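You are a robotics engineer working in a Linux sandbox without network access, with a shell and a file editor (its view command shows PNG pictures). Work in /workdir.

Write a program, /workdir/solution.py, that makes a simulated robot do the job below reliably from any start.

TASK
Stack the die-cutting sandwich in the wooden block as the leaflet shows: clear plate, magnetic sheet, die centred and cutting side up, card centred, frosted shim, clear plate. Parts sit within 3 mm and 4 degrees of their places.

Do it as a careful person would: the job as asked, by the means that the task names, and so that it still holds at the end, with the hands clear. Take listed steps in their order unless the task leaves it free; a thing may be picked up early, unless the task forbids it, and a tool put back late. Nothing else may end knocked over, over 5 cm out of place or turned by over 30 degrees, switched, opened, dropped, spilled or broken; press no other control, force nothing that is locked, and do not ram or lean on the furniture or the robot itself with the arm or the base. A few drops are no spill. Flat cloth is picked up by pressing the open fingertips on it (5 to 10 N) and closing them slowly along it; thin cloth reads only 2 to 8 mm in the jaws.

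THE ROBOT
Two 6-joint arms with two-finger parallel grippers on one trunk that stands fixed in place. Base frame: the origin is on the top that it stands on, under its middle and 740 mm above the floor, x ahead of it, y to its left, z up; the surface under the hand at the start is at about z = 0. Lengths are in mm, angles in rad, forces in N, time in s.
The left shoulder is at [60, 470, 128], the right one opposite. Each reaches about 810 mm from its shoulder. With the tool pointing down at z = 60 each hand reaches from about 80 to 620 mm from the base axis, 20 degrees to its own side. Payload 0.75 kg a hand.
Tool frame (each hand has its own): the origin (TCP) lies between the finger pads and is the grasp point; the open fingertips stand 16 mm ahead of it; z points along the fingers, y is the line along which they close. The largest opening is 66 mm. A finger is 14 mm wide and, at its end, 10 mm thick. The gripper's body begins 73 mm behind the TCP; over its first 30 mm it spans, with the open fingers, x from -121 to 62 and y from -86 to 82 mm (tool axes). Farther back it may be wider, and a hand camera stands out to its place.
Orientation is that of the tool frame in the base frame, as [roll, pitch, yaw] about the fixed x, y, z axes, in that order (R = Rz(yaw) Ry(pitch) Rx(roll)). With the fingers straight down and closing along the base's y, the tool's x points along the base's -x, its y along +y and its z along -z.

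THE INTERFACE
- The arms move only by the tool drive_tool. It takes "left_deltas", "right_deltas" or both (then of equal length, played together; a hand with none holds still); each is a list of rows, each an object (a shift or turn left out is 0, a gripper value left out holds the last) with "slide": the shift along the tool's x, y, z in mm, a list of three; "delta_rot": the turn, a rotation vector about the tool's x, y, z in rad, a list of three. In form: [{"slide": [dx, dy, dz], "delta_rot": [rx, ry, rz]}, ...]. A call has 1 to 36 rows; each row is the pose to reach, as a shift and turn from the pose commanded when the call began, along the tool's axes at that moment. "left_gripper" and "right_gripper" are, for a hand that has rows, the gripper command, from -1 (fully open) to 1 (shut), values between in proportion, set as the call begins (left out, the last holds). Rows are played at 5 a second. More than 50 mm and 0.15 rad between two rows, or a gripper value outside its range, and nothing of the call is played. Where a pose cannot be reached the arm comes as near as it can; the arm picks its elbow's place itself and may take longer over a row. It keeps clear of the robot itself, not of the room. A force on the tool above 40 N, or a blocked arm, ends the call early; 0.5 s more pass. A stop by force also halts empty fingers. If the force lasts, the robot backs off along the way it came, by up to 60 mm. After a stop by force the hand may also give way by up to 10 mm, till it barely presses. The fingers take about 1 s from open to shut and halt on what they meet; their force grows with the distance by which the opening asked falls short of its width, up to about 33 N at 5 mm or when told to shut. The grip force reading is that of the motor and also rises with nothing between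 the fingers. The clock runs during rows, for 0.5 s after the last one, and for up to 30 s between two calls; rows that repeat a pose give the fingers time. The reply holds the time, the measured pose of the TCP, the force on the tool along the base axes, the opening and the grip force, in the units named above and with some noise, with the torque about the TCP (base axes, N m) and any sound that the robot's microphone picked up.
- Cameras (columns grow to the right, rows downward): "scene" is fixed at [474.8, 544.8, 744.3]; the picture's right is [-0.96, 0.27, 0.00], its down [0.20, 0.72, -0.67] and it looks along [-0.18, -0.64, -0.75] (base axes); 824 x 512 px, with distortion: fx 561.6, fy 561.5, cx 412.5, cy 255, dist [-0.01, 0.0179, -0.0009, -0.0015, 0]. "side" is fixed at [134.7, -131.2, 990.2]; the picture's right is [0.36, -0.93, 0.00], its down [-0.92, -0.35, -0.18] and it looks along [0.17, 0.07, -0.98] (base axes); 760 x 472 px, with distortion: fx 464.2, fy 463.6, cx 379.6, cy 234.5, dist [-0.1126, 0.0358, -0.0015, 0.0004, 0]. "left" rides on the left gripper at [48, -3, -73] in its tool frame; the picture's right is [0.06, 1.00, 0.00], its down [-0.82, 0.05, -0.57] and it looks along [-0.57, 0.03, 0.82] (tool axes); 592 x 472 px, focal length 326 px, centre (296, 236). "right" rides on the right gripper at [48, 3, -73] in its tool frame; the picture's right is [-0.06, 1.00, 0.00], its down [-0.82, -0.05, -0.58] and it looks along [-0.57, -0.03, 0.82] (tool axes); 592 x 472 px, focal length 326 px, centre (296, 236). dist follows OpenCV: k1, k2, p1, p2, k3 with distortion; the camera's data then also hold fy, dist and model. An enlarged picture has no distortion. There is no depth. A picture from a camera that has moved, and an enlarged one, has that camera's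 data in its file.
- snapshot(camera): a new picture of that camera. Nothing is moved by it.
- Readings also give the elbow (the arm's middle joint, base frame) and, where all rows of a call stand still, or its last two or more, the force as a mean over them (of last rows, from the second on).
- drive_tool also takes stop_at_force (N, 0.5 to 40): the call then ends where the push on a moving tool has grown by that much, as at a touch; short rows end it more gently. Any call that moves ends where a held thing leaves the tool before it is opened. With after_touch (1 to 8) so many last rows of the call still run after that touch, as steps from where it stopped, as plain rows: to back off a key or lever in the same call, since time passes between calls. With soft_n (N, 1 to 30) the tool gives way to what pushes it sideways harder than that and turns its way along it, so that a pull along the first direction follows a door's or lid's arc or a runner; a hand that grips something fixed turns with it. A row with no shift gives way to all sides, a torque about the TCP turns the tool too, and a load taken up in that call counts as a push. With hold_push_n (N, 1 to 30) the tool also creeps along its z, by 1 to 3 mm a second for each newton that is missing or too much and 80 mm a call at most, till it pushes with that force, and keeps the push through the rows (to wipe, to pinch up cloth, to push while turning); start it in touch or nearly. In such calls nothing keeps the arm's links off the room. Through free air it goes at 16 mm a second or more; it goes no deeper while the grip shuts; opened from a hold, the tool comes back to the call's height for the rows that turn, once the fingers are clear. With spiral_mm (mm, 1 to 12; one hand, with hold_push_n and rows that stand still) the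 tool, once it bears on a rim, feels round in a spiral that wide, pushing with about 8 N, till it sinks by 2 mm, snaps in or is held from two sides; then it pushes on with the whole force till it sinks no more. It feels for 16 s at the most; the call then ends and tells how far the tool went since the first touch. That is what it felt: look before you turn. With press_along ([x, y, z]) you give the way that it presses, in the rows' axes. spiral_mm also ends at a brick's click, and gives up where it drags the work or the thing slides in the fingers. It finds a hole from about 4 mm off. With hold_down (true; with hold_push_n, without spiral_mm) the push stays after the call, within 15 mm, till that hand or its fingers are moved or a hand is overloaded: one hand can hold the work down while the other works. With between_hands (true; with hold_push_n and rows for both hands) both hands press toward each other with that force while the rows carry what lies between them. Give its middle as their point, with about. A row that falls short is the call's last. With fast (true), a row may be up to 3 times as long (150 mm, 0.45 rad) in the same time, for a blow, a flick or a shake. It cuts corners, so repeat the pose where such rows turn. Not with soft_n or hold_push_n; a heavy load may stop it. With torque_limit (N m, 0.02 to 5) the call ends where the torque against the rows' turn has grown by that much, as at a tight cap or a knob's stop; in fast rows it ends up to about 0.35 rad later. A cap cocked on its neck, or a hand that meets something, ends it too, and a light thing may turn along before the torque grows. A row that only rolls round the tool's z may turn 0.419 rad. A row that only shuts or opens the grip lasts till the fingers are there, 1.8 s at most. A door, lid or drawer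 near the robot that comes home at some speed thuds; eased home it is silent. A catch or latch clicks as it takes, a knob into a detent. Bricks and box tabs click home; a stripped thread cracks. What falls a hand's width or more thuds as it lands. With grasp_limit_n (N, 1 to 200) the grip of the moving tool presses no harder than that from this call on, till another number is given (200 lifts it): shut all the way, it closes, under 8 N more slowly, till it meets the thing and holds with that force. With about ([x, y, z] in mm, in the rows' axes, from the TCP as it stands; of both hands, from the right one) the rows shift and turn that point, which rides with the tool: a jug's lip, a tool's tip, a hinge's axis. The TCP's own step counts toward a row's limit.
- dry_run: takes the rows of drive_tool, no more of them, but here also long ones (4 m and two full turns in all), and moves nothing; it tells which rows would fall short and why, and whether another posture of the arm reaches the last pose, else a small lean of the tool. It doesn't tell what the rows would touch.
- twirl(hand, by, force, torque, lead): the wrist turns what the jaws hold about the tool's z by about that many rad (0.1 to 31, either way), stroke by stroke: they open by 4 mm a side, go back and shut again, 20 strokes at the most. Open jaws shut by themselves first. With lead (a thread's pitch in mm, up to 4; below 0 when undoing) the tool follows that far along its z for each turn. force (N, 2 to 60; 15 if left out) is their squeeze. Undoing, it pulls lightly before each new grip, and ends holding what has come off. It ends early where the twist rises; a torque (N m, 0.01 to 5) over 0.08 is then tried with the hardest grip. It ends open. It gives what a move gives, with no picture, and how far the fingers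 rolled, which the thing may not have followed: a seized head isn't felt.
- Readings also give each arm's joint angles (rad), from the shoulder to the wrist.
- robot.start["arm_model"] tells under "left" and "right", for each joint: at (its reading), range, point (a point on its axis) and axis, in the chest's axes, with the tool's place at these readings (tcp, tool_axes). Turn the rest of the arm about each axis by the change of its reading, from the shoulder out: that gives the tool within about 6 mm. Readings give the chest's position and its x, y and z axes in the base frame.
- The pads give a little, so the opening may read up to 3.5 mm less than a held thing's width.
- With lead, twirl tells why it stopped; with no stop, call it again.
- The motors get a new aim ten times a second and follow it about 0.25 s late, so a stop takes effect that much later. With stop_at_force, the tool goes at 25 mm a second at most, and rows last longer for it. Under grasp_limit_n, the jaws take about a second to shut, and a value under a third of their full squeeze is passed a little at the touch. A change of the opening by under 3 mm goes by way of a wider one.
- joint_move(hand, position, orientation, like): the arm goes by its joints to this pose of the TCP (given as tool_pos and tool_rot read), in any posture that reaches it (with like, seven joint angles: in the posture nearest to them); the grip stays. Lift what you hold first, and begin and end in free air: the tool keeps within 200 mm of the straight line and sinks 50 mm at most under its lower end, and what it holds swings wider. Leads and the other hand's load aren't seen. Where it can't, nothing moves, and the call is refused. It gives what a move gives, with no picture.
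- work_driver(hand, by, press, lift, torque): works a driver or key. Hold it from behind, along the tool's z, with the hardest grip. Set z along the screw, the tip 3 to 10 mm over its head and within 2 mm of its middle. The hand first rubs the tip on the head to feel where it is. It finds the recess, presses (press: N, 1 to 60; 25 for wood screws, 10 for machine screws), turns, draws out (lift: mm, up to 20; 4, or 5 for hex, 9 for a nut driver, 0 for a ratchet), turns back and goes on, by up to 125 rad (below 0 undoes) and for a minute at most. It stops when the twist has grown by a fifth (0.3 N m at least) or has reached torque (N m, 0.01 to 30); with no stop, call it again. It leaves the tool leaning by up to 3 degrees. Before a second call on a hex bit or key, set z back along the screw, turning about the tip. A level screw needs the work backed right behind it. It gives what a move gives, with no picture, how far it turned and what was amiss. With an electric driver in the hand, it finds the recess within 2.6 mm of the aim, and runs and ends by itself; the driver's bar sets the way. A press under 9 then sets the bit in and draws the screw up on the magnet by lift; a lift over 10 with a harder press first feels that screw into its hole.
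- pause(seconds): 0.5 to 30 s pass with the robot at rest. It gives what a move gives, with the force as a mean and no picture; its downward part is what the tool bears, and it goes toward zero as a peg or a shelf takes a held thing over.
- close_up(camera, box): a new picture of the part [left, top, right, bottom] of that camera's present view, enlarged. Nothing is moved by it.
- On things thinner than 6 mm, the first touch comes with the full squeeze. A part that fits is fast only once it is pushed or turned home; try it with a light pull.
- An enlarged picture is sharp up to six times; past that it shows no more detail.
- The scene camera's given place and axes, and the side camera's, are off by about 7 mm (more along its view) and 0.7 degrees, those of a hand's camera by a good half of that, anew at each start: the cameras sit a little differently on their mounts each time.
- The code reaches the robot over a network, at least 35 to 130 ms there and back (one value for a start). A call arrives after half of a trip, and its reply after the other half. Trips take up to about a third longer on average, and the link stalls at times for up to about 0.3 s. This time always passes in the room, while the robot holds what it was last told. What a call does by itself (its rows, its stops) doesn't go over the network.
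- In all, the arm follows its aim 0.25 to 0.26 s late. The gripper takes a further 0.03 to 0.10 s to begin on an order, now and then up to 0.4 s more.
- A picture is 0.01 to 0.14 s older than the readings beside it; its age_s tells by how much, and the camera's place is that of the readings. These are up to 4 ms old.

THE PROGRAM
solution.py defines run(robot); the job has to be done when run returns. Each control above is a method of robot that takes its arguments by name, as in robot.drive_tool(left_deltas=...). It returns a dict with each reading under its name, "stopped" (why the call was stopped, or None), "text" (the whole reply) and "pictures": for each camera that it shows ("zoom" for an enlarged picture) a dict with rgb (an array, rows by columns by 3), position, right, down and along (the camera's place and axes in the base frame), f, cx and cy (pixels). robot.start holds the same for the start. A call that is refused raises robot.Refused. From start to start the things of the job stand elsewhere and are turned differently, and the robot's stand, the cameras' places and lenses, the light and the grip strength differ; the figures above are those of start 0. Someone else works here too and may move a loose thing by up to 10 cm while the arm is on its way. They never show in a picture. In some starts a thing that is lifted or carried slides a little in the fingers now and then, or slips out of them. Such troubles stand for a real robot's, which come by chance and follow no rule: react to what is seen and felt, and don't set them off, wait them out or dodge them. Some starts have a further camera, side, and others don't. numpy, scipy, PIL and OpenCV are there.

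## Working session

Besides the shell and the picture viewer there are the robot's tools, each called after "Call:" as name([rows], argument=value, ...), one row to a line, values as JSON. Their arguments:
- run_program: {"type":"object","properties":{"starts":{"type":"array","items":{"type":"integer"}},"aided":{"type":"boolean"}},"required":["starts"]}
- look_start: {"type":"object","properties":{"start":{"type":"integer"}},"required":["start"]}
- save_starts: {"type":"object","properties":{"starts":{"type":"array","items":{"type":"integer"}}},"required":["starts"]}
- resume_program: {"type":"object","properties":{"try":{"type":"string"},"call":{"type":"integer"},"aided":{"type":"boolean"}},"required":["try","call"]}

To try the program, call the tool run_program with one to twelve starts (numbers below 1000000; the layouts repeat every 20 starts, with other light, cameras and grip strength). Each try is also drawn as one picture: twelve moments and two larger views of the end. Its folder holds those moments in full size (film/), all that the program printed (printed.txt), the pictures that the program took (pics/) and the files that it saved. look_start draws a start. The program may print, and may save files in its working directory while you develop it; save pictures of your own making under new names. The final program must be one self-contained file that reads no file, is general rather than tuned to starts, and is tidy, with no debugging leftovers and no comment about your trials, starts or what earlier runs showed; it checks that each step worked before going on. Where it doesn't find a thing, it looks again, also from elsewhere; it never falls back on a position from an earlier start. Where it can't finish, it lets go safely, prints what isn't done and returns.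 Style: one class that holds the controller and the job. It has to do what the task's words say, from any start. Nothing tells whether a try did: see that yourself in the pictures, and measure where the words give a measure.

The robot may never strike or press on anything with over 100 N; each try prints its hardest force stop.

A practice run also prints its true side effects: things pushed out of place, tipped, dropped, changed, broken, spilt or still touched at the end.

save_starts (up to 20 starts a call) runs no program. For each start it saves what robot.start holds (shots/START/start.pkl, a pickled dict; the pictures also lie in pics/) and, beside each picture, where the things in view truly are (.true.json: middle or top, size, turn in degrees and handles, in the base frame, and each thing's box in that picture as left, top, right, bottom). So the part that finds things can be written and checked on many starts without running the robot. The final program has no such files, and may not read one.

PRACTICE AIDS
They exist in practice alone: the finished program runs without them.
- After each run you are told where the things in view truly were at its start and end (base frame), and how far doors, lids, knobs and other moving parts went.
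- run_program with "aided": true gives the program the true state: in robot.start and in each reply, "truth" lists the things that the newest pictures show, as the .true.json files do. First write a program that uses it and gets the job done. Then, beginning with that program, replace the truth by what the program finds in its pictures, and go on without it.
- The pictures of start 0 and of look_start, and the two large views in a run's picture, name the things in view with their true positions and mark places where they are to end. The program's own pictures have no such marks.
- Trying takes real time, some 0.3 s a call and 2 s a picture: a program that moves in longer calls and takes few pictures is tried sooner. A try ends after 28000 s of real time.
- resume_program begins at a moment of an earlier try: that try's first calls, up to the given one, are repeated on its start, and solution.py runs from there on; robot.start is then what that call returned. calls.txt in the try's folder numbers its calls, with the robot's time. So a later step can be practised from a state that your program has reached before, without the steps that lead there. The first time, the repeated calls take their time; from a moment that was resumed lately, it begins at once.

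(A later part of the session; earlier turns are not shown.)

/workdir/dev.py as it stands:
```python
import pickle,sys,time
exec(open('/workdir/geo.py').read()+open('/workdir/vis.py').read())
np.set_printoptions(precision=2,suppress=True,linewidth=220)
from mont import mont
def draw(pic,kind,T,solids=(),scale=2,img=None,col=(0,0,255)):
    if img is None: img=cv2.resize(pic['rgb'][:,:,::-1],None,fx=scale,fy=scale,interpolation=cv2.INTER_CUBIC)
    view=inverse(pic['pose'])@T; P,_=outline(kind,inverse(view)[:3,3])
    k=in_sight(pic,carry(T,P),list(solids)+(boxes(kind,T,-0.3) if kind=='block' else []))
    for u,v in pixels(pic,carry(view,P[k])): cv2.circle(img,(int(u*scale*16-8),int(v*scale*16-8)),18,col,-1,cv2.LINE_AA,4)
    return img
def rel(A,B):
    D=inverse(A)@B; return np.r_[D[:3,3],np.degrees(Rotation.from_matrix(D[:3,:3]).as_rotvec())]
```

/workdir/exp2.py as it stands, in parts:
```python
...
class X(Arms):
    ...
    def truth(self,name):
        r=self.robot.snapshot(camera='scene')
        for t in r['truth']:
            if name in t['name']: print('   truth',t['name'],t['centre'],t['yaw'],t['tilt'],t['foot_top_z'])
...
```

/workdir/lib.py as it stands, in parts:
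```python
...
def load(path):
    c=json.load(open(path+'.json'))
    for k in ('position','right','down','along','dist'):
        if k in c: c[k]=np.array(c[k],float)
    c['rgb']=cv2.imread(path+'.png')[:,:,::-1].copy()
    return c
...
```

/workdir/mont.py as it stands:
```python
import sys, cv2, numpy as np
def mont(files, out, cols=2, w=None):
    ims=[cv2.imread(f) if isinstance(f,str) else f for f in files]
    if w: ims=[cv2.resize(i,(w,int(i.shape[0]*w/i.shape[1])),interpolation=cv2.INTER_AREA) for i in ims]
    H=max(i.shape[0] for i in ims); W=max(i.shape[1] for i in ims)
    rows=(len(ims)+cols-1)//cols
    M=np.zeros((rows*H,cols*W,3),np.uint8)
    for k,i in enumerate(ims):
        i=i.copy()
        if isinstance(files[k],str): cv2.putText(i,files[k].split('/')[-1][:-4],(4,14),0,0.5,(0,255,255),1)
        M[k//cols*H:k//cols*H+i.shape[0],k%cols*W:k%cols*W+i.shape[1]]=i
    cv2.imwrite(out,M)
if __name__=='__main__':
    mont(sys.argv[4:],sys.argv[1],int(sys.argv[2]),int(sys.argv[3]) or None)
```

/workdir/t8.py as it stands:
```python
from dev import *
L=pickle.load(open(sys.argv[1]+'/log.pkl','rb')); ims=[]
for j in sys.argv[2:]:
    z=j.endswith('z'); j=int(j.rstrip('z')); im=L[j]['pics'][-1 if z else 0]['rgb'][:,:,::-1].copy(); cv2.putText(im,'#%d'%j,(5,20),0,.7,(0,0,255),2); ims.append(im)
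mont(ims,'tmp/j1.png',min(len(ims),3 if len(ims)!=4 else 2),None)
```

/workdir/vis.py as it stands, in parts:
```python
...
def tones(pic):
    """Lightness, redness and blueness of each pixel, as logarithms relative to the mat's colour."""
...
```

View /workdir/runs/020_start10/film.png

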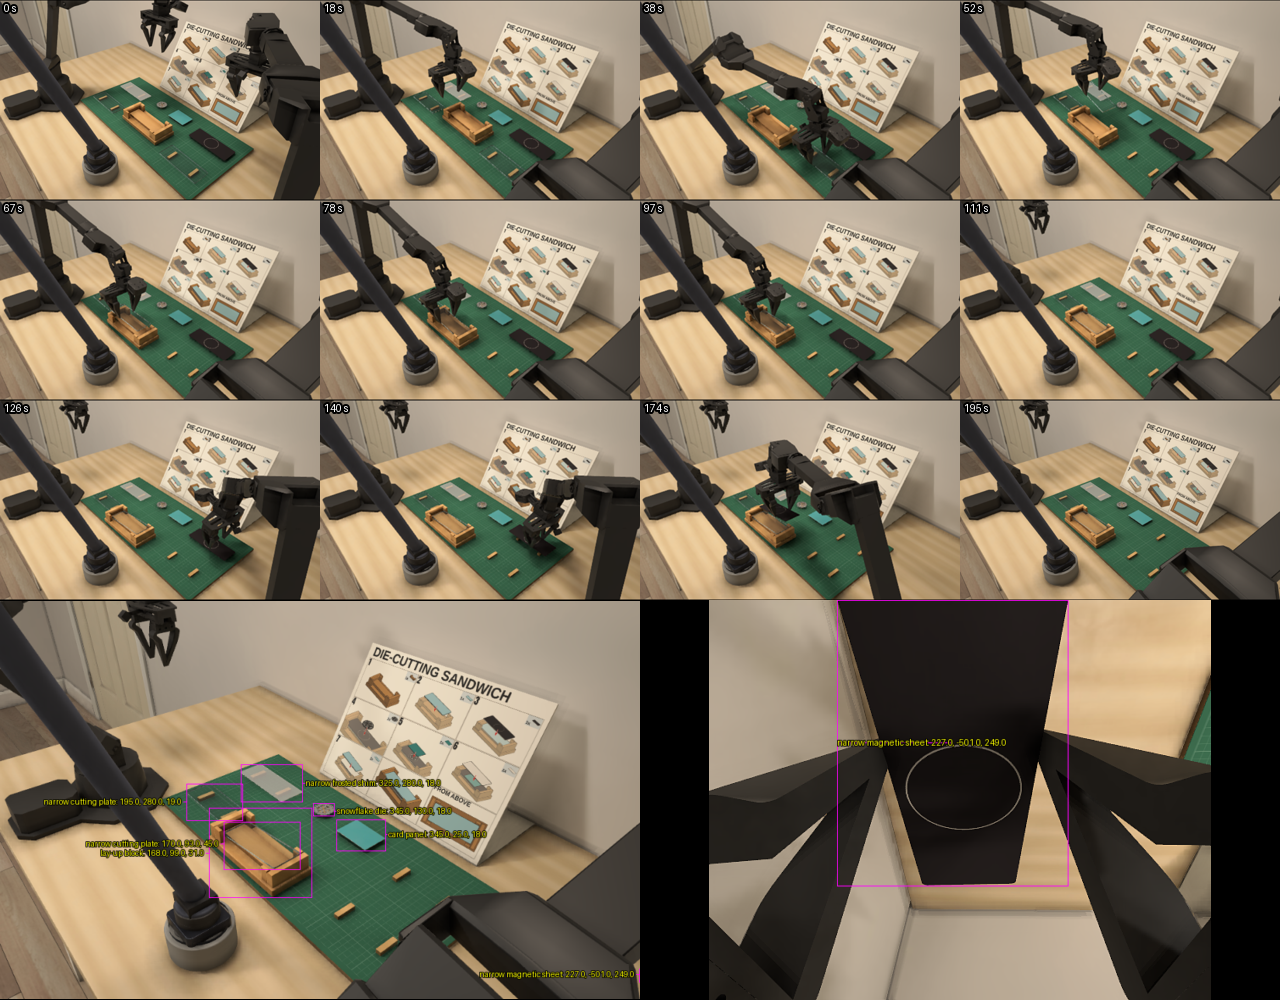

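```bash
cd /workdir && cat runs/020_start1/trace.txt | cut -c1-170 | grep -v "glide\|survey" | awk 'NR<175' | sed 's/ run / /; s/True //' 
```

```text
      >> 1 drive_tool block (166.0, 103.0, 31.0, -26.0, 0)
7 plan lower plate 2.79 left -20 10.0 [565.91 383.31]
18 look #0 c5 locate [0.  0.  1.1] [-1.49  1.74 -1.84] tip [-122.55   35.12  102.85] gap 66.1
18 locate block [-76.8   17.12   0.  ] 158.9 0.86 2.6
22 feel left [0.5  1.04 0.33 0.3  1.1  0.43] [ 0.13 -0.77  0.54 -2.62 -2.81 -1.45] [ 2.75 13.23  3.17  1.2   3.29  2.36]
26 look #1 c9 locate [1.97 0.76 1.54] [-1.23  2.17 -2.71] tip [ -73.21 -157.18   72.94] gap 66.1
26 locate lower plate [ -75.34 -209.41    8.  ] 89.89 0.5 1.95
28 look #2 c11 pick [2.14 1.01 1.93] [-1.11  1.7  -2.21] tip [ -74.15 -183.81   25.32] gap 66.1
30 align 0 [-0.6  -0.07  3.28] [ 0.03 -0.04  0.02] [  4.27 -13.22  -5.7   -2.54  -1.07   2.88]
30 look #3 c13 pick [2.6  1.18 2.2 ] [-1.1   1.47 -2.17] tip [ -74.23 -189.16   16.83] gap 66.1
30 hover lower plate [ -75.05 -210.73    8.  ] 0.67
35 settle [ -75.13 -188.39    5.44]
38 jaws [ -75.95 -189.52    5.63]
38 look #4 c21 pick [2.66 1.02 2.21] [-1.11  1.54 -2.09] tip [ -75.89 -189.69    5.64] gap 55.4
38 shut lower plate [ -75.81 -211.03    8.  ] -89.52 0.69 55.4 [-1.34  0.1  -0.21 -0.    0.01 -0.01]
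40 rise [ -74.78 -191.43   26.24] 55.4
45 look #5 c26 place sight_in [-0.42  1.63  0.08] [-0.7   1.8  -1.55] tip [-114.72   33.14   58.83] gap 55.4
45 held [-0.96  0.62 -2.11  0.03  0.08  0.  ] 0.87
45 block [-0.11 -0.06  0.    0.    0.   -0.  ] 0.79
48 align 0 [ 0.35  0.21 -0.46] [ 0.13 -0.06 -0.01] [ 3.18 -4.38 -4.51 -5.48 -4.21  2.11]
48 look #6 c29 place sight_in [0.41 1.58 0.16] [-0.77  1.55 -1.66] tip [-96.29  24.58  50.19] gap 55.4
48 held [ 1.87 -0.28 -1.25  0.02  0.06  0.  ] 0.64
48 block [-0.    0.12  0.    0.    0.   -0.  ] 0.59
      >> 31 drive_tool plate2 (0.0 0.0) z [44.0, 58.0] yaw -1 tilt 4
      >> 32 drive_tool plate (0.0 0.0) z [38.0, 53.0] yaw 0 tilt 4
      >> 33 drive_tool plate (0.0 0.0) z [36.0, 51.0] yaw 0 tilt 4
      >> 35 drive_tool plate (1.3 -0.5) z [35.0, 48.0] yaw 0 tilt 4
      >> 36 drive_tool plate (1.3 -0.5) z [35.0, 47.0] yaw 0 tilt 3
56 look #7 c38 place sight_in [0.59 1.59 0.03] [-0.74  1.51 -1.48] tip [-96.17  24.29  29.66] gap 55.4
56 held [-0.94  0.39 -1.8   0.02  0.06 -0.  ] 0.83
56 block [0.11 0.07 0.   0.   0.   0.  ] 0.83
      >> 39 drive_tool plate (0.9 0.4) z [35.0, 43.0] yaw -1 tilt 2
      >> 40 drive_tool plate (0.9 0.4) z [35.0, 41.0] yaw 0 tilt 1
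      >> 42 drive_tool plate (0.0 0.0) z [35.0, 41.0] yaw 0 tilt 1
61 settle [-96.69  25.7   25.66]
61 gate lower plate [ 0.03 -0.79 -0.02] [0.32 0.31 0.  ]
      >> 43 drive_tool plate (0.0 0.0) z [35.0, 38.0] yaw 0 tilt 0
63 jaws [-96.76  26.24  25.56]
65 rise [-95.92  26.19  45.46] 66.0
65 look #8 c46 place [0.19 1.7  0.14] [-0.76  1.55 -1.64] tip [-96.32  26.3   45.56] gap 66.0
66 look #9 c48 place [-0.57  0.28  1.14] [-1.29  1.9  -1.83] tip [-134.08   43.27   94.67] gap 66.0
66 plan magnet 6.35 left -30 20.0 [561.66 347.06]
70 look #10 c50 locate [2.48 0.49 1.24] [-1.61  2.04 -2.67] tip [  30.33 -117.31   73.51] gap 66.0
70 locate magnet [  55.16 -209.38    8.  ] 89.92 0.7 1.62
72 look #11 c52 pick [3.78 0.94 2.71] [-1.57  0.91 -2.18] tip [  51.27 -175.96   34.31] gap 66.0
74 align 0 [-0.38 -2.61  1.9 ] [-0.22  0.02 -0.09] [  5.3   -6.6  -18.56  -0.5    2.04  -2.18]
77 align 1 [0.04 1.58 2.2 ] [-0.45  0.02 -0.03] [  2.16 -18.54  -1.87   4.93  -9.03  -8.89]
77 look #12 c55 pick [4.03 0.98 3.15] [-1.61  0.75 -2.11] tip [  55.41 -180.92   19.91] gap 66.0
77 hover magnet [  55.14 -210.78    8.  ] 0.89
82 settle [  54.56 -180.58    7.52]
84 jaws [  54.7  -179.88    5.12]
84 look #13 c63 pick [4.11 0.91 3.08] [-1.52  0.65 -1.93] tip [  54.78 -179.94    5.05] gap 55.3
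84 shut magnet [  54.86 -209.85    8.  ] -89.89 0.81 55.3 [ 0.09 -0.02 -2.62  0.    0.   -0.  ]
87 rise [  55.61 -182.13   29.85] 55.3
92 look #14 c68 place sight_in [-0.37  2.79 -0.95] [-0.04  1.72 -1.62] tip [-122.13   37.83   56.16] gap 55.3
92 held [-0.08  0.03  0.08 -0.   -0.    0.  ] 0.93
92 block [ 0.35 -0.13  0.    0.    0.   -0.  ] 0.78
95 align 0 [ 0.29  2.83 -0.6 ] [ 0.54 -0.34 -0.04] [ 5.32 -8.28 -0.45 -9.06  1.23  3.67]
97 align 1 [ 0.98 -0.42 -1.41] [0.11 0.01 0.28] [ 3.89 -1.97 -4.1  -8.64  2.07  6.32]
97 look #15 c72 place sight_in [ 0.21  3.09 -0.96] [ 0.04  1.49 -1.45] tip [-104.73   28.54   50.45] gap 55.3
97 held [ 0.38 -0.18 -0.23  0.    0.    0.  ] 0.72
97 block [-0.24  0.22  0.    0.    0.    0.  ] 0.77
104 look #16 c80 place sight_in [ 0.53  3.15 -1.01] [ 0.03  1.48 -1.42] tip [-105.02   28.03   35.51] gap 55.3
104 held [ 0.04 -0.05 -0.26 -0.   -0.    0.  ] 0.98
104 block [-0.12  0.06  0.    0.    0.   -0.  ] 0.86
      >> 81 drive_tool sheet (0.0 0.0) z [44.0, 46.0] yaw 0 tilt 0
      >> 82 drive_tool sheet (0.0 0.0) z [43.0, 45.0] yaw 0 tilt 0
107 settle [-105.13   28.35   30.71]
107 gate magnet [ 0.44 -0.27  1.09] [-0.41  0.43  0.11]
      >> 84 drive_tool sheet (0.0 0.0) z [38.0, 39.0] yaw 0 tilt 0
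109 jaws [-105.54   27.76   30.5 ]
111 rise [-104.55   28.99   53.01] 65.8
111 look #17 c87 place [ 0.19  3.16 -0.97] [ 0.03  1.52 -1.52] tip [-104.88   29.     53.05] gap 65.8
113 look #18 c89 place [-0.7   0.14  1.11] [-1.32  1.87 -1.86] tip [-135.72   39.99   98.99] gap 65.8
113 plan die 0.0 left 0 0.0 [446.8  409.92]
116 look #19 c91 locate [ 2.2  -0.69  0.95] [-2.08  1.49 -1.89] tip [86.08 62.57 71.63] gap 65.8
116 locate die [75.15 60.06  8.  ] 0.0 1.0 0.95
120 look #20 c93 pick [2.37 0.06 0.6 ] [-1.92  1.47 -1.73] tip [75.42 62.29 39.84] gap 54.9
122 align 0 [ 0.52 -0.16  0.8 ] [-0.15  0.02 -0.02] [ 2.31 -8.75 -5.23 -3.46 -1.    0.01]
122 look #21 c95 pick [2.71 0.19 0.9 ] [-1.87  1.32 -1.61] tip [74.98 60.35 21.7 ] gap 54.9
122 hover die [75.07 60.17  8.  ] 0.9
128 settle [75.46 60.84  8.21]
131 jaws [74.63 60.76  7.71]
131 look #22 c104 pick [2.81 0.26 0.61] [-1.82  1.39 -1.55] tip [74.72 60.84  7.42] gap 40.0
131 shut die [74.71 60.15  8.  ] -89.91 0.68 40.0 [-0.69  0.01 -0.78  0.    0.01 -0.01]
   !! 105 drive_tool stopped in row 6 (left hand): the held thing left the tool; the commanded pose is now the measured one []
MISHAP the left arm was stopped: stopped in row 6 (left hand): the held thing left the tool; the commanded pose is now the measured one
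136 jaws [74.66 61.47 20.33]
137 look #23 c108 run [ 2.07 -0.16  0.68] [-2.    1.58 -1.75] tip [67.58 67.64 46.17] gap 66.1
137 plan die 0.0 left 0 0.0 [447.55 409.92]
139 look #24 c110 locate [ 2.29 -0.18  0.35] [-1.94  1.48 -1.97] tip [71.99 52.89 64.26] gap 66.1
139 locate die [74.13 60.79  8.  ] 89.41 0.96 1.25
140 look #25 c112 pick [ 2.47 -0.1   0.76] [-1.92  1.51 -1.67] tip [71.78 62.29 35.02] gap 54.2
143 align 0 [ 0.52 -1.04  7.63] [-0.34 -0.35  0.12] [  4.14 -22.47 -10.19  -5.03  10.18   4.01]
145 align 1 [-1.4   1.32 -1.94] [ 0.09  0.05 -0.02] [  4.65 -20.89  -4.76  -5.89   5.09   4.9 ]
145 look #26 c115 pick [2.71 0.26 0.83] [-1.8   1.33 -1.6 ] tip [75.77 59.83 24.22] gap 54.2
145 hover die [74.01 60.88  8.  ] 0.94
151 settle [72.67 62.92  7.26]
154 jaws [73.85 61.96  7.24]
154 look #27 c124 pick [2.55 0.3  0.9 ] [-1.84  1.31 -1.56] tip [73.69 62.    7.31] gap 39.9
154 shut die [74.03 59.98  8.  ] -90.92 0.71 39.9 [-2.01 -0.37 -0.89  0.    0.01 -0.  ]
157 rise [73.67 62.05 30.02] 39.9
161 look #28 c129 place sight_in [ 0.45 -0.14  1.11] [-1.64  1.78 -1.64] tip [-82.39  19.76  55.27] gap 39.9
161 held [ 0.2   0.01 -1.57 -0.02 -0.04 -0.  ] 0.77
161 block [0.1  0.06 0.   0.   0.   0.  ] 0.77
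164 align 0 [ 0.21 -0.3   3.85] [-0.07 -0.12  0.1 ] [  4.58 -17.93 -11.07  -6.78  12.47   6.04]
166 align 1 [ 0.9  -1.33 -0.45] [-0.08 -0.13 -0.01] [  4.52 -12.82 -16.81  -8.56  11.23   6.55]
166 look #29 c133 place sight_in [ 0.38 -0.01  1.04] [-1.55  1.66 -1.69] tip [-79.69  19.18  51.7 ] gap 39.9
166 held [-0.16  0.08 -0.67 -0.01 -0.02 -0.  ] 0.8
166 block [-0.04  0.27  0.    0.    0.   -0.  ] 0.79
      >> 136 drive_tool die (0.9 0.4) z [46.0, 49.0] yaw 0 tilt 1
      >> 137 drive_tool die (0.9 0.4) z [44.0, 47.0] yaw 0 tilt 1
      >> 139 drive_tool block (166.0, 104.0, 31.0, -26.0, 0)
      >> 139 drive_tool sheet (-0.4 0.9) z [38.0, 39.0] yaw 0 tilt 0
      >> 139 drive_tool die (1.3 -0.5) z [39.0, 42.0] yaw 0 tilt 1
      >> 139 drive_tool plate (0.0 0.0) z [35.0, 38.0] yaw 0 tilt 0
173 look #30 c141 place sight_in [0.64 0.35 0.98] [-1.54  1.61 -1.49] tip [-78.55  17.93  32.33] gap 40.3
173 held [ 0.23  0.11 -1.47 -0.01 -0.01 -0.  ] 0.9
173 block [-0.03  0.92  0.    0.    0.   -0.  ] 0.68
      >> 142 drive_tool sheet (-0.4 0.9) z [38.0, 39.0] yaw 0 tilt 0
      >> 142 drive_tool die (0.9 0.4) z [39.0, 41.0] yaw 0 tilt 0
      >> 142 drive_tool plate (0.0 0.0) z [35.0, 38.0] yaw 0 tilt 0
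      >> 144 drive_tool sheet (0.0 0.0) z [38.0, 39.0] yaw 0 tilt 0
      >> 144 drive_tool die (1.3 -0.5) z [39.0, 41.0] yaw 0 tilt 0
      >> 145 drive_tool block (166.0, 103.0, 31.0, -26.0, 1)
      >> 145 drive_tool sheet (-0.4 0.9) z [37.0, 40.0] yaw 0 tilt 1
      >> 145 drive_tool die (0.9 0.4) z [39.0, 41.0] yaw 0 tilt 1
      >> 145 drive_tool plate (0.0 0.0) z [34.0, 39.0] yaw 0 tilt 1
      >> 146 drive_tool block (166.0, 103.0, 31.0, -26.0, 0)
      >> 146 drive_tool sheet (-0.4 0.9) z [37.0, 39.0] yaw 0 tilt 0
      >> 146 drive_tool die (0.9 0.4) z [39.0, 41.0] yaw 0 tilt 0
      >> 146 drive_tool plate (0.0 0.0) z [35.0, 38.0] yaw 0 tilt 0
180 settle [-78.85  18.15  30.31]
180 gate die [ 0.06  0.77 -0.47] [ 0.25  0.27 -0.73]
      >> 149 drive_tool block (168.0, 106.0, 31.0, -25.0, 0)
      >> 149 drive_tool sheet (-0.2 7.6) z [33.0, 72.0] yaw 0 tilt 43
      >> 149 drive_tool die (1.1 7.1) z [40.0, 70.0] yaw 1 tilt 43
      >> 149 drive_tool plate (0.2 6.7) z [30.0, 70.0] yaw 1 tilt 43
183 jaws [-78.43  17.4   31.3 ]
184 rise [-79.35  22.05  46.74] 54.2
184 look #31 c152 place [0.51 0.04 1.13] [-1.52  1.7  -1.65] tip [-79.48  21.74  46.89] gap 54.2
186 look #32 c154 place [-0.72  0.35  1.12] [-1.35  1.93 -1.76] tip [-132.91   42.68   91.57] gap 65.8
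186 plan card 0.0 left 0.0 0.0 [525.38 408.85]
190 look #33 c156 locate [2.26 0.37 0.67] [-1.9   1.76 -2.21] tip [ 73.49 -38.01  64.16] gap 65.8
190 locate card [ 75.1  -44.76   8.  ] 90.01 1.0 1.17
192 look #34 c158 pick [2.6  0.34 0.82] [-1.8   1.68 -2.04] tip [ 75.   -41.21  33.39] gap 65.8
194 align 0 [-0.53 -1.11  1.96] [-0.12 -0.02 -0.07] [  5.86 -18.83 -12.23  -5.88  10.02   5.11]
194 look #35 c160 pick [2.35 0.39 0.83] [-1.77  1.62 -1.96] tip [ 75.38 -43.6   18.25] gap 65.8
194 hover card [ 75.02 -44.76   8.  ] 1.0
199 settle [ 74.03 -43.55   6.66]
      >> 166 drive_tool sheet (-0.2 7.6) z [33.0, 71.0] yaw 0 tilt 42
      >> 166 drive_tool die (1.5 6.2) z [40.0, 70.0] yaw 1 tilt 42
      >> 166 drive_tool plate (0.6 5.8) z [30.0, 70.0] yaw 1 tilt 42
202 jaws [ 74.3  -43.11   6.46]
202 look #36 c168 pick [2.75 0.56 0.94] [-1.68  1.55 -1.93] tip [ 74.7  -42.94   6.57] gap 51.5
202 shut card [ 74.73 -44.1    8.  ] -89.79 0.96 51.5 [-1.16 -0.03  0.37 -0.    0.01  0.  ]
      >> 169 drive_tool sheet (0.2 6.7) z [33.0, 71.0] yaw 0 tilt 42
204 rise [ 74.04 -42.9   27.29] 51.5
      >> 171 drive_tool block (167.0, 106.0, 31.0, -25.0, 0)
      >> 171 drive_tool sheet (0.4 -0.9) z [38.0, 48.0] yaw 0 tilt 3
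      >> 171 drive_tool die (1.3 -2.7) z [43.0, 47.0] yaw 1 tilt 3
      >> 171 drive_tool plate (0.0 0.0) z [35.0, 38.0] yaw 0 tilt 0
209 look #37 c173 place sight_in [0.46 0.22 0.98] [-1.62  1.83 -1.65] tip [-81.06  21.66  55.69] gap 51.5
209 held [ 0.03 -0.11 -0.25 -0.   -0.    0.  ] 1.0
209 block [-0.22  2.39  0.    0.    0.    0.03] 0.74
212 align 0 [-0.18  0.99 -0.79] [ 0.01 -0.05 -0.03] [  4.96 -15.55  -6.94  -7.38   5.2    4.87]
212 look #38 c176 place sight_in [0.62 0.2  1.11] [-1.46  1.74 -1.68] tip [-77.77  20.27  51.49] gap 51.5
212 held [ 0.02 -0.08 -0.16 -0.   -0.    0.  ] 0.98
212 block [-0.1  -0.04  0.    0.    0.    0.  ] 0.77
      >> 180 drive_tool sheet (0.0 0.0) z [38.0, 39.0] yaw 0 tilt 0
      >> 180 drive_tool die (0.8 -1.8) z [39.0, 41.0] yaw 1 tilt 0
      >> 180 drive_tool plate (-1.3 0.5) z [35.0, 38.0] yaw 0 tilt 0
      >> 182 close_up panel (-1.3 0.5) z [46.0, 48.0] yaw 0 tilt 0
217 look #39 c182 place sight_in [0.59 0.07 1.11] [-1.51  1.65 -1.56] tip [-78.46  21.55  36.2 ] gap 51.8
```

```bash
cd /workdir && cat runs/020_start7/trace.txt | cut -c1-170 | grep -v "glide\|survey\|^  File\|^    " | sed 's/ run / /; s/True //' | head -80; python - <<'P'
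import pickle
for r in ('020_start7','020_start1'):
    s,T=pickle.load(open(f'runs/{r}/truth.pkl','rb'))
    print(r)
    for n,name,t,things,gl,gr in T:
        if r=='020_start7' and n>=72 or r=='020_start1' and 100<=n<=108:
            print(n,name,t,gl,gr,[(x['name'].split()[-1],x['centre'],x['yaw'],x['tilt']) for x in things if ('sheet' in x['name'] if r[-1]=='7' else 'die' in x['name'])])
P
```

```text
8 plan lower plate 0.48 right -10 5.0 [325.38 524.54]
18 look #0 c5 locate [0.   0.   0.66] [-1.01 -1.61  0.42] tip [-67.3  -37.11 101.25] gap 65.9
18 locate block [-87.8   20.26   0.  ] 80.93 0.84 52.04
22 look #1 c7 locate [ 0.32 -1.12  0.33] [-1.07 -1.62  0.6 ] tip [-95.51 -42.62  93.64] gap 65.9
22 locate block [-87.8   20.32   0.  ] 80.89 0.88 0.05
26 feel right [0.61 0.84 0.45 0.39 0.8  0.49] [ 1.93 -0.4  -3.09 -2.02 -0.83  0.74] [ 3.38 12.64  4.31  1.55  2.4   2.7 ]
29 look #2 c11 locate [ 4.07 -2.13 -0.32] [-1.53 -1.02  1.15] tip [ -72.5  -248.17   67.48] gap 65.9
29 locate lower plate [ -79.05 -205.08    8.  ] 89.91 0.47 5.16
31 look #3 c13 pick [ 2.16 -1.84 -1.17] [-1.29 -0.84  1.36] tip [ -81.1  -217.92   36.62] gap 65.9
33 align 0 [-1.25 -1.93 -0.87] [-0.31  0.26 -0.02] [ 4.22 -6.48  0.76  0.02 -2.77 -2.87]
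36 align 1 [0.38 1.11 0.42] [-0.02  0.08 -0.15] [ 5.27 -3.56 -4.97  0.61  0.94  0.87]
36 look #4 c16 pick [ 1.91 -1.42 -0.39] [-1.36 -0.77  1.57] tip [ -79.69 -215.76   19.77] gap 65.9
36 hover lower plate [ -81.09 -210.53    8.  ] 0.51
41 settle [ -80.89 -218.98   11.06]
48 jaws [ -82.29 -218.91    7.76]
MISHAP the fingers missed the lower plate
51 jaws [ -76.71 -218.22   12.05]
52 look #5 c25 run [ 2.4  -1.99 -0.57] [-1.42 -0.78  1.38] tip [ -81.06 -224.75   44.71] gap 65.7
52 plan lower plate 0.19 right -10 0.0 [330.64 523.64]
54 look #6 c27 locate [ 4.49 -2.47  0.3 ] [-1.56 -0.97  1.22] tip [ -81.52 -249.57   65.41] gap 65.7
54 locate lower plate [ -79.8  -205.14    8.  ] 89.9 0.5 0.75
56 look #7 c29 pick [ 3.47 -1.32 -0.05] [-1.27 -1.1   1.42] tip [ -83.77 -221.15   31.35] gap 65.7
58 align 0 [-1.21 -1.64 -0.08] [-0.23  0.22 -0.04] [ 4.4  -7.12  0.05  1.09  1.08 -1.81]
58 look #8 c31 pick [ 2.45 -1.73  0.34] [-1.31 -0.93  1.53] tip [ -79.62 -213.91   19.46] gap 65.7
58 hover lower plate [ -80.99 -209.22    8.  ] 0.51
64 settle [ -80.1  -218.35   11.34]
70 jaws [ -82.05 -218.2     7.84]
MISHAP the fingers missed the lower plate
74 jaws [ -75.94 -217.77   12.31]
75 look #9 c40 run [ 3.4  -1.9  -0.01] [-1.39 -1.06  1.37] tip [ -80.15 -223.9    45.47] gap 65.6
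75 plan lower plate 0.19 right -10 0.0 [330.19 523.64]
76 look #10 c42 locate [ 3.78 -2.52 -0.04] [-1.54 -0.91  1.14] tip [ -80.3  -248.67   68.14] gap 65.6
76 locate lower plate [ -79.67 -205.12    8.  ] 89.9 0.48 0.14
78 look #11 c44 pick [ 3.17 -1.86 -0.04] [-1.26 -1.03  1.38] tip [ -82.5  -223.02   32.16] gap 65.6
81 align 0 [-0.55  0.22  0.79] [ 0.16  0.15 -0.11] [ 4.01 -8.65 -1.47  5.22  0.59 -3.02]
81 look #12 c46 pick [ 2.51 -1.51 -0.04] [-1.23 -0.97  1.48] tip [ -79.8  -215.     18.21] gap 65.6
81 hover lower plate [ -81.04 -209.39    8.  ] 0.51
85 settle [ -80.74 -218.49   11.1 ]
92 jaws [ -81.73 -218.43    7.69]
MISHAP the fingers missed the lower plate
95 jaws [ -75.77 -217.82   11.76]
96 look #13 c54 run [ 3.33 -1.84  0.31] [-1.33 -1.01  1.32] tip [ -80.49 -223.82   45.3 ] gap 65.1
96 plan magnet 0.22 right -10 0.0 [416.28 524.72]
99 look #14 c56 locate [ 2.49  0.9  -0.49] [-1.86 -0.82  1.04] tip [  47.22 -249.13   68.6 ] gap 65.1
99 locate magnet [   4.99 -209.72    8.  ] 89.99 0.83 49.04
102 look #15 c58 locate [ 2.82 -0.62 -0.4 ] [-1.85 -0.75  1.05] tip [   6.3  -255.11   67.37] gap 65.1
102 locate magnet [   5.07 -209.78    8.  ] 89.97 1.0 0.1
104 look #16 c60 pick [ 2.27 -0.01 -0.55] [-1.62 -0.78  1.3 ] tip [   0.02 -224.75   32.82] gap 65.1
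106 align 0 [-0.12 -0.7   0.04] [-0.16  0.08  0.03] [ 3.9  -8.7  -1.75  1.46  2.77 -2.42]
106 look #17 c62 pick [ 1.65 -0.04 -0.26] [-1.49 -0.72  1.33] tip [   4.56 -219.1    20.25] gap 65.1
106 hover magnet [   5.05 -209.82    8.  ] 1.0
112 settle [   5.06 -219.77    6.26]
114 jaws [   5.39 -219.98    6.16]
114 look #18 c70 pick [ 1.71  0.27 -0.02] [-1.55 -0.64  1.43] tip [   5.46 -219.66    6.4 ] gap 55.4
114 shut magnet [   5.57 -209.9     8.  ] 89.89 1.0 55.4 [ 0.24  0.09  0.4   0.   -0.    0.  ]
117 rise [   4.32 -220.81   25.52] 55.4
122 look #19 c75 place sight_in [-0.73 -0.63  0.64] [-1.01 -1.55  0.59] tip [-94.04 -11.62  65.46] gap 55.4
122 held [ 0.03 -0.   -0.18  0.01 -0.    0.  ] 1.0
122 block [ 2.73 -0.77  0.    0.    0.   -0.01] 0.03
124 look #20 c77 place locate [-0.18 -1.25  0.3 ] [-1.06 -1.55  0.52] tip [-97.28 -40.12  92.59] gap 55.4
124 locate block [-169.     21.91    0.  ] 80.13 0.02 81.22
136 look #21 c82 place locate [ 0.6  -0.82  0.25] [-1.1  -1.55  0.68] tip [-91.13 -70.23  99.43] gap 55.4
136 locate block [-203.1   -1.1    0. ] 94.04 0.11 122.35
148 look #22 c87 place locate [ 0.87 -1.27  0.3 ] [-1.04 -1.49  0.72] tip [-92.38 -68.88  99.66] gap 55.4
148 locate block [-115.51  124.86    0.  ] 89.78 0.43 133.41
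   !! 89 drive_tool stopped in row 7 (right hand): the held thing left the tool; the commanded pose is now the measured one []
MISHAP the right arm was stopped: stopped in row 7 (right hand): the held thing left the tool; the commanded pose is now the measured one
Traceback (most recent call last):
<run_path>.Mishap: the right arm was stopped: stopped in row 7 (right hand): the held thing left the tool; the commanded pose is now the measured one
020_start7
72 drive_tool 118.6 66.3 55.4 [('sheet', [312.0, -215.0, 67.0], -90.0, 2)]
73 drive_tool 122.4 66.3 55.4 [('sheet', [216.0, -3.0, 76.0], -100.0, 1)]
74 snapshot None None None [('sheet', [216.0, -3.0, 76.0], -100.0, 1)]
75 close_up None None None [('sheet', [216.0, -3.0, 76.0], -100.0, 1)]
76 drive_tool 124.4 66.3 55.4 [('sheet', [213.0, -31.0, 103.0], -99.0, 2)]
77 snapshot None None None [('sheet', [213.0, -31.0, 103.0], -99.0, 2)]
78 drive_tool 126.6 66.3 55.4 [('sheet', [212.0, -36.0, 123.0], -99.0, 4)]
79 drive_tool 131.1 66.3 55.4 [('sheet', [217.0, -490.0, 248.0], 178.0, 4)]
80 close_up None None None [('sheet', [217.0, -490.0, 248.0], 178.0, 4)]
81 drive_tool 136.3 66.3 55.4 [('sheet', [220.0, -61.0, 110.0], -102.0, 2)]
82 snapshot None None None [('sheet', [220.0, -61.0, 110.0], -102.0, 2)]
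83 drive_tool 138.5 66.3 55.4 [('sheet', [218.0, -66.0, 126.0], -102.0, 4)]
84 drive_tool 142.7 66.3 55.4 [('sheet', [218.0, -491.0, 247.0], 178.0, 4)]
85 close_up None None None [('sheet', [218.0, -491.0, 247.0], 178.0, 4)]
86 drive_tool 147.8 66.3 55.4 [('sheet', [219.0, -60.0, 111.0], -102.0, 1)]
87 snapshot None None None [('sheet', [219.0, -60.0, 111.0], -102.0, 1)]
88 drive_tool 150.0 66.3 55.4 [('sheet', [217.0, -64.0, 126.0], -102.0, 4)]
89 drive_tool 152.0 66.3 44.7 [('sheet', [218.0, -127.0, 22.0], -112.0, 14)]
020_start1
100 drive_tool 127.3 54.9 66.1 [('die', [322.0, 132.0, 18.0], -95.0, 0)]
101 drive_tool 128.1 54.9 66.1 [('die', [322.0, 132.0, 18.0], -95.0, 0)]
102 drive_tool 131.2 40.0 66.1 [('die', [321.0, 132.0, 18.0], -95.0, 0)]
103 snapshot None None None [('die', [321.0, 132.0, 18.0], -95.0, 0)]
104 close_up None None None [('die', [321.0, 132.0, 18.0], -95.0, 0)]
105 drive_tool 133.7 28.4 66.1 [('die', [321.0, 133.0, 18.0], -95.0, 0)]
106 drive_tool 135.8 66.1 66.1 [('die', [321.0, 133.0, 18.0], -95.0, 0)]
107 drive_tool 137.0 66.1 66.1 [('die', [321.0, 133.0, 18.0], -95.0, 0)]
108 snapshot None None None [('die', [321.0, 133.0, 18.0], -95.0, 0)]
```

```bash
cd /workdir && python t8.py runs/020_start10 1 3 4 4z 9 9z; python - <<'P'
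import pickle
s,T=pickle.load(open('runs/020_start7/truth.pkl','rb'))
last=None
for n,name,t,things,gl,gr in T:
    b=[(x['centre'],x['yaw']) for x in things if 'block' in x['name']]
    if b and b!=last: print(n,name,t,b); last=b
P
sed -n 1,12p runs/020_start7/calls.txt | cut -c1-150
```

```text
1 drive_tool 4.8 [([221.0, 19.0, 31.0], -99.0)]
8 drive_tool 24.2 [([178.0, 3.0, 31.0], -99.0)]
1 4.8 s drive_tool
2 7.5 s drive_tool
3 7.6 s close_up
4 18.4 s drive_tool
5 18.5 s snapshot
6 21.8 s drive_tool
7 21.9 s snapshot
8 24.2 s drive_tool
9 26.3 s drive_tool
10 28.9 s drive_tool
11 29.0 s snapshot
12 30.7 s drive_tool
```

View /workdir/tmp/j1.png

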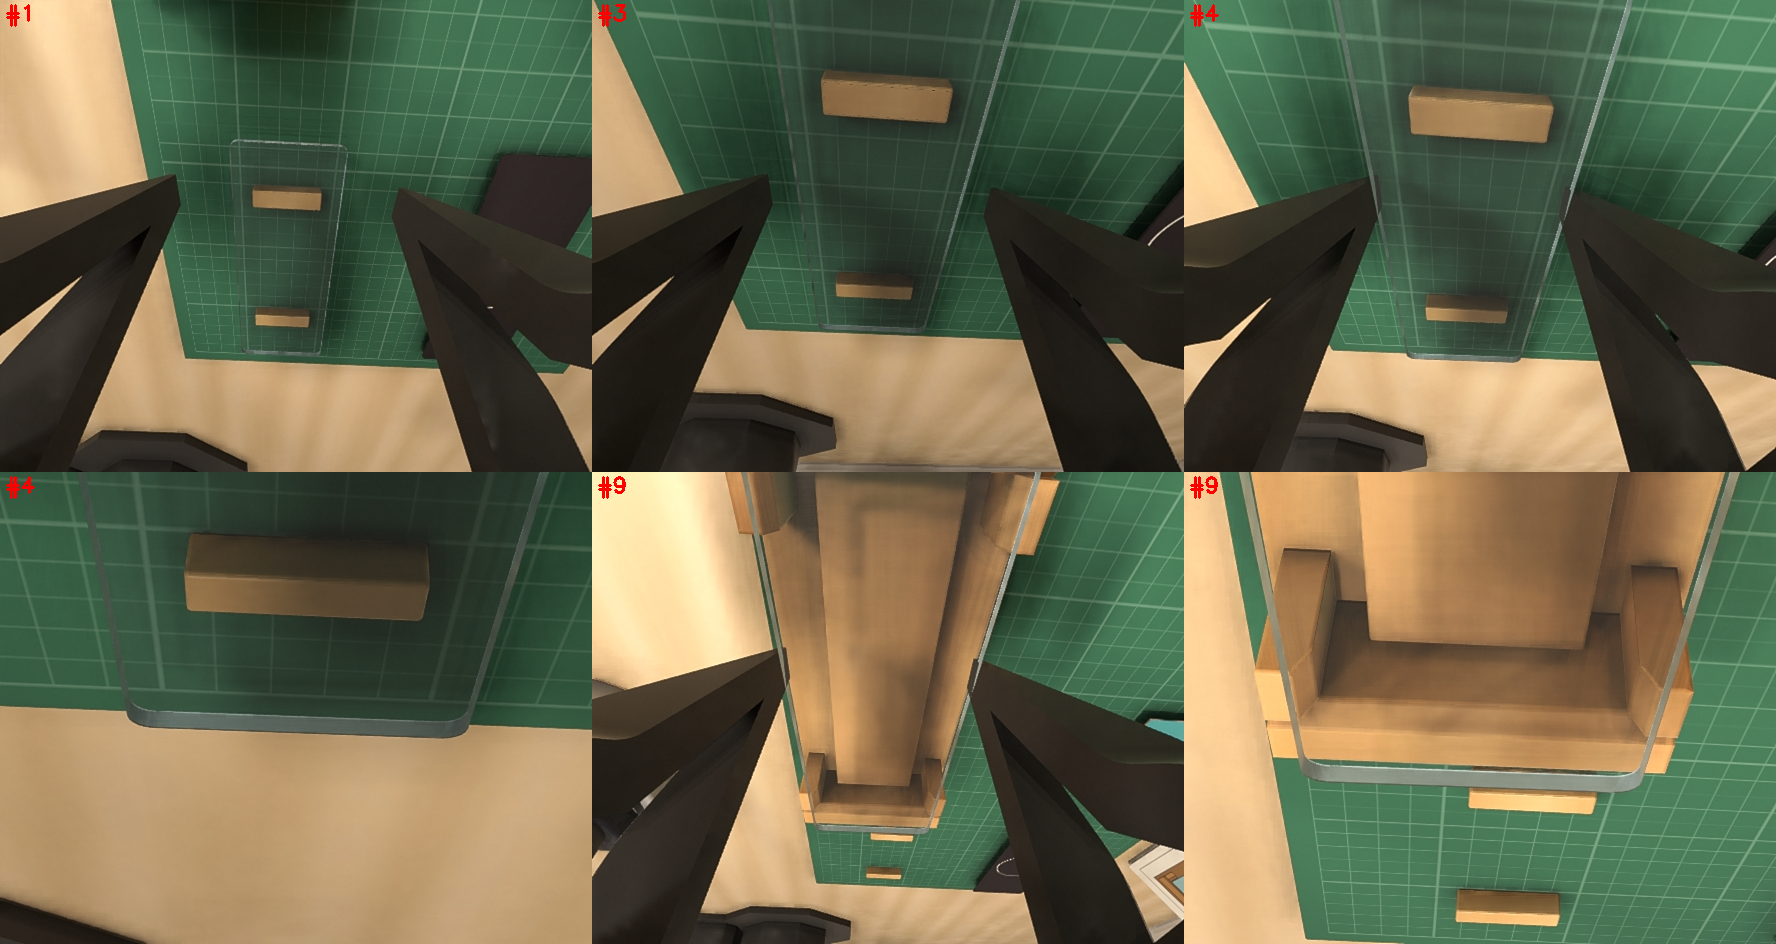

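```bash
cd /workdir && cat > t10.py <<'P'
from dev import *
ims=[]
for r,j in (('020_start10',1),('020_start10',9),('020_start7',2),('020_start1',1),('016_start6',2),('016_start18',1)):
    L=pickle.load(open(f'runs/{r}/log.pkl','rb')); p=L[j]['pics'][0]; t=tones(p)
    ims.append(cv2.cvtColor(np.clip(80+t[...,2]*450,0,255).astype(np.uint8),cv2.COLOR_GRAY2BGR))
mont(ims,'tmp/j1.png',3,None)
P
python t10.py
```

```text
(no output)
```

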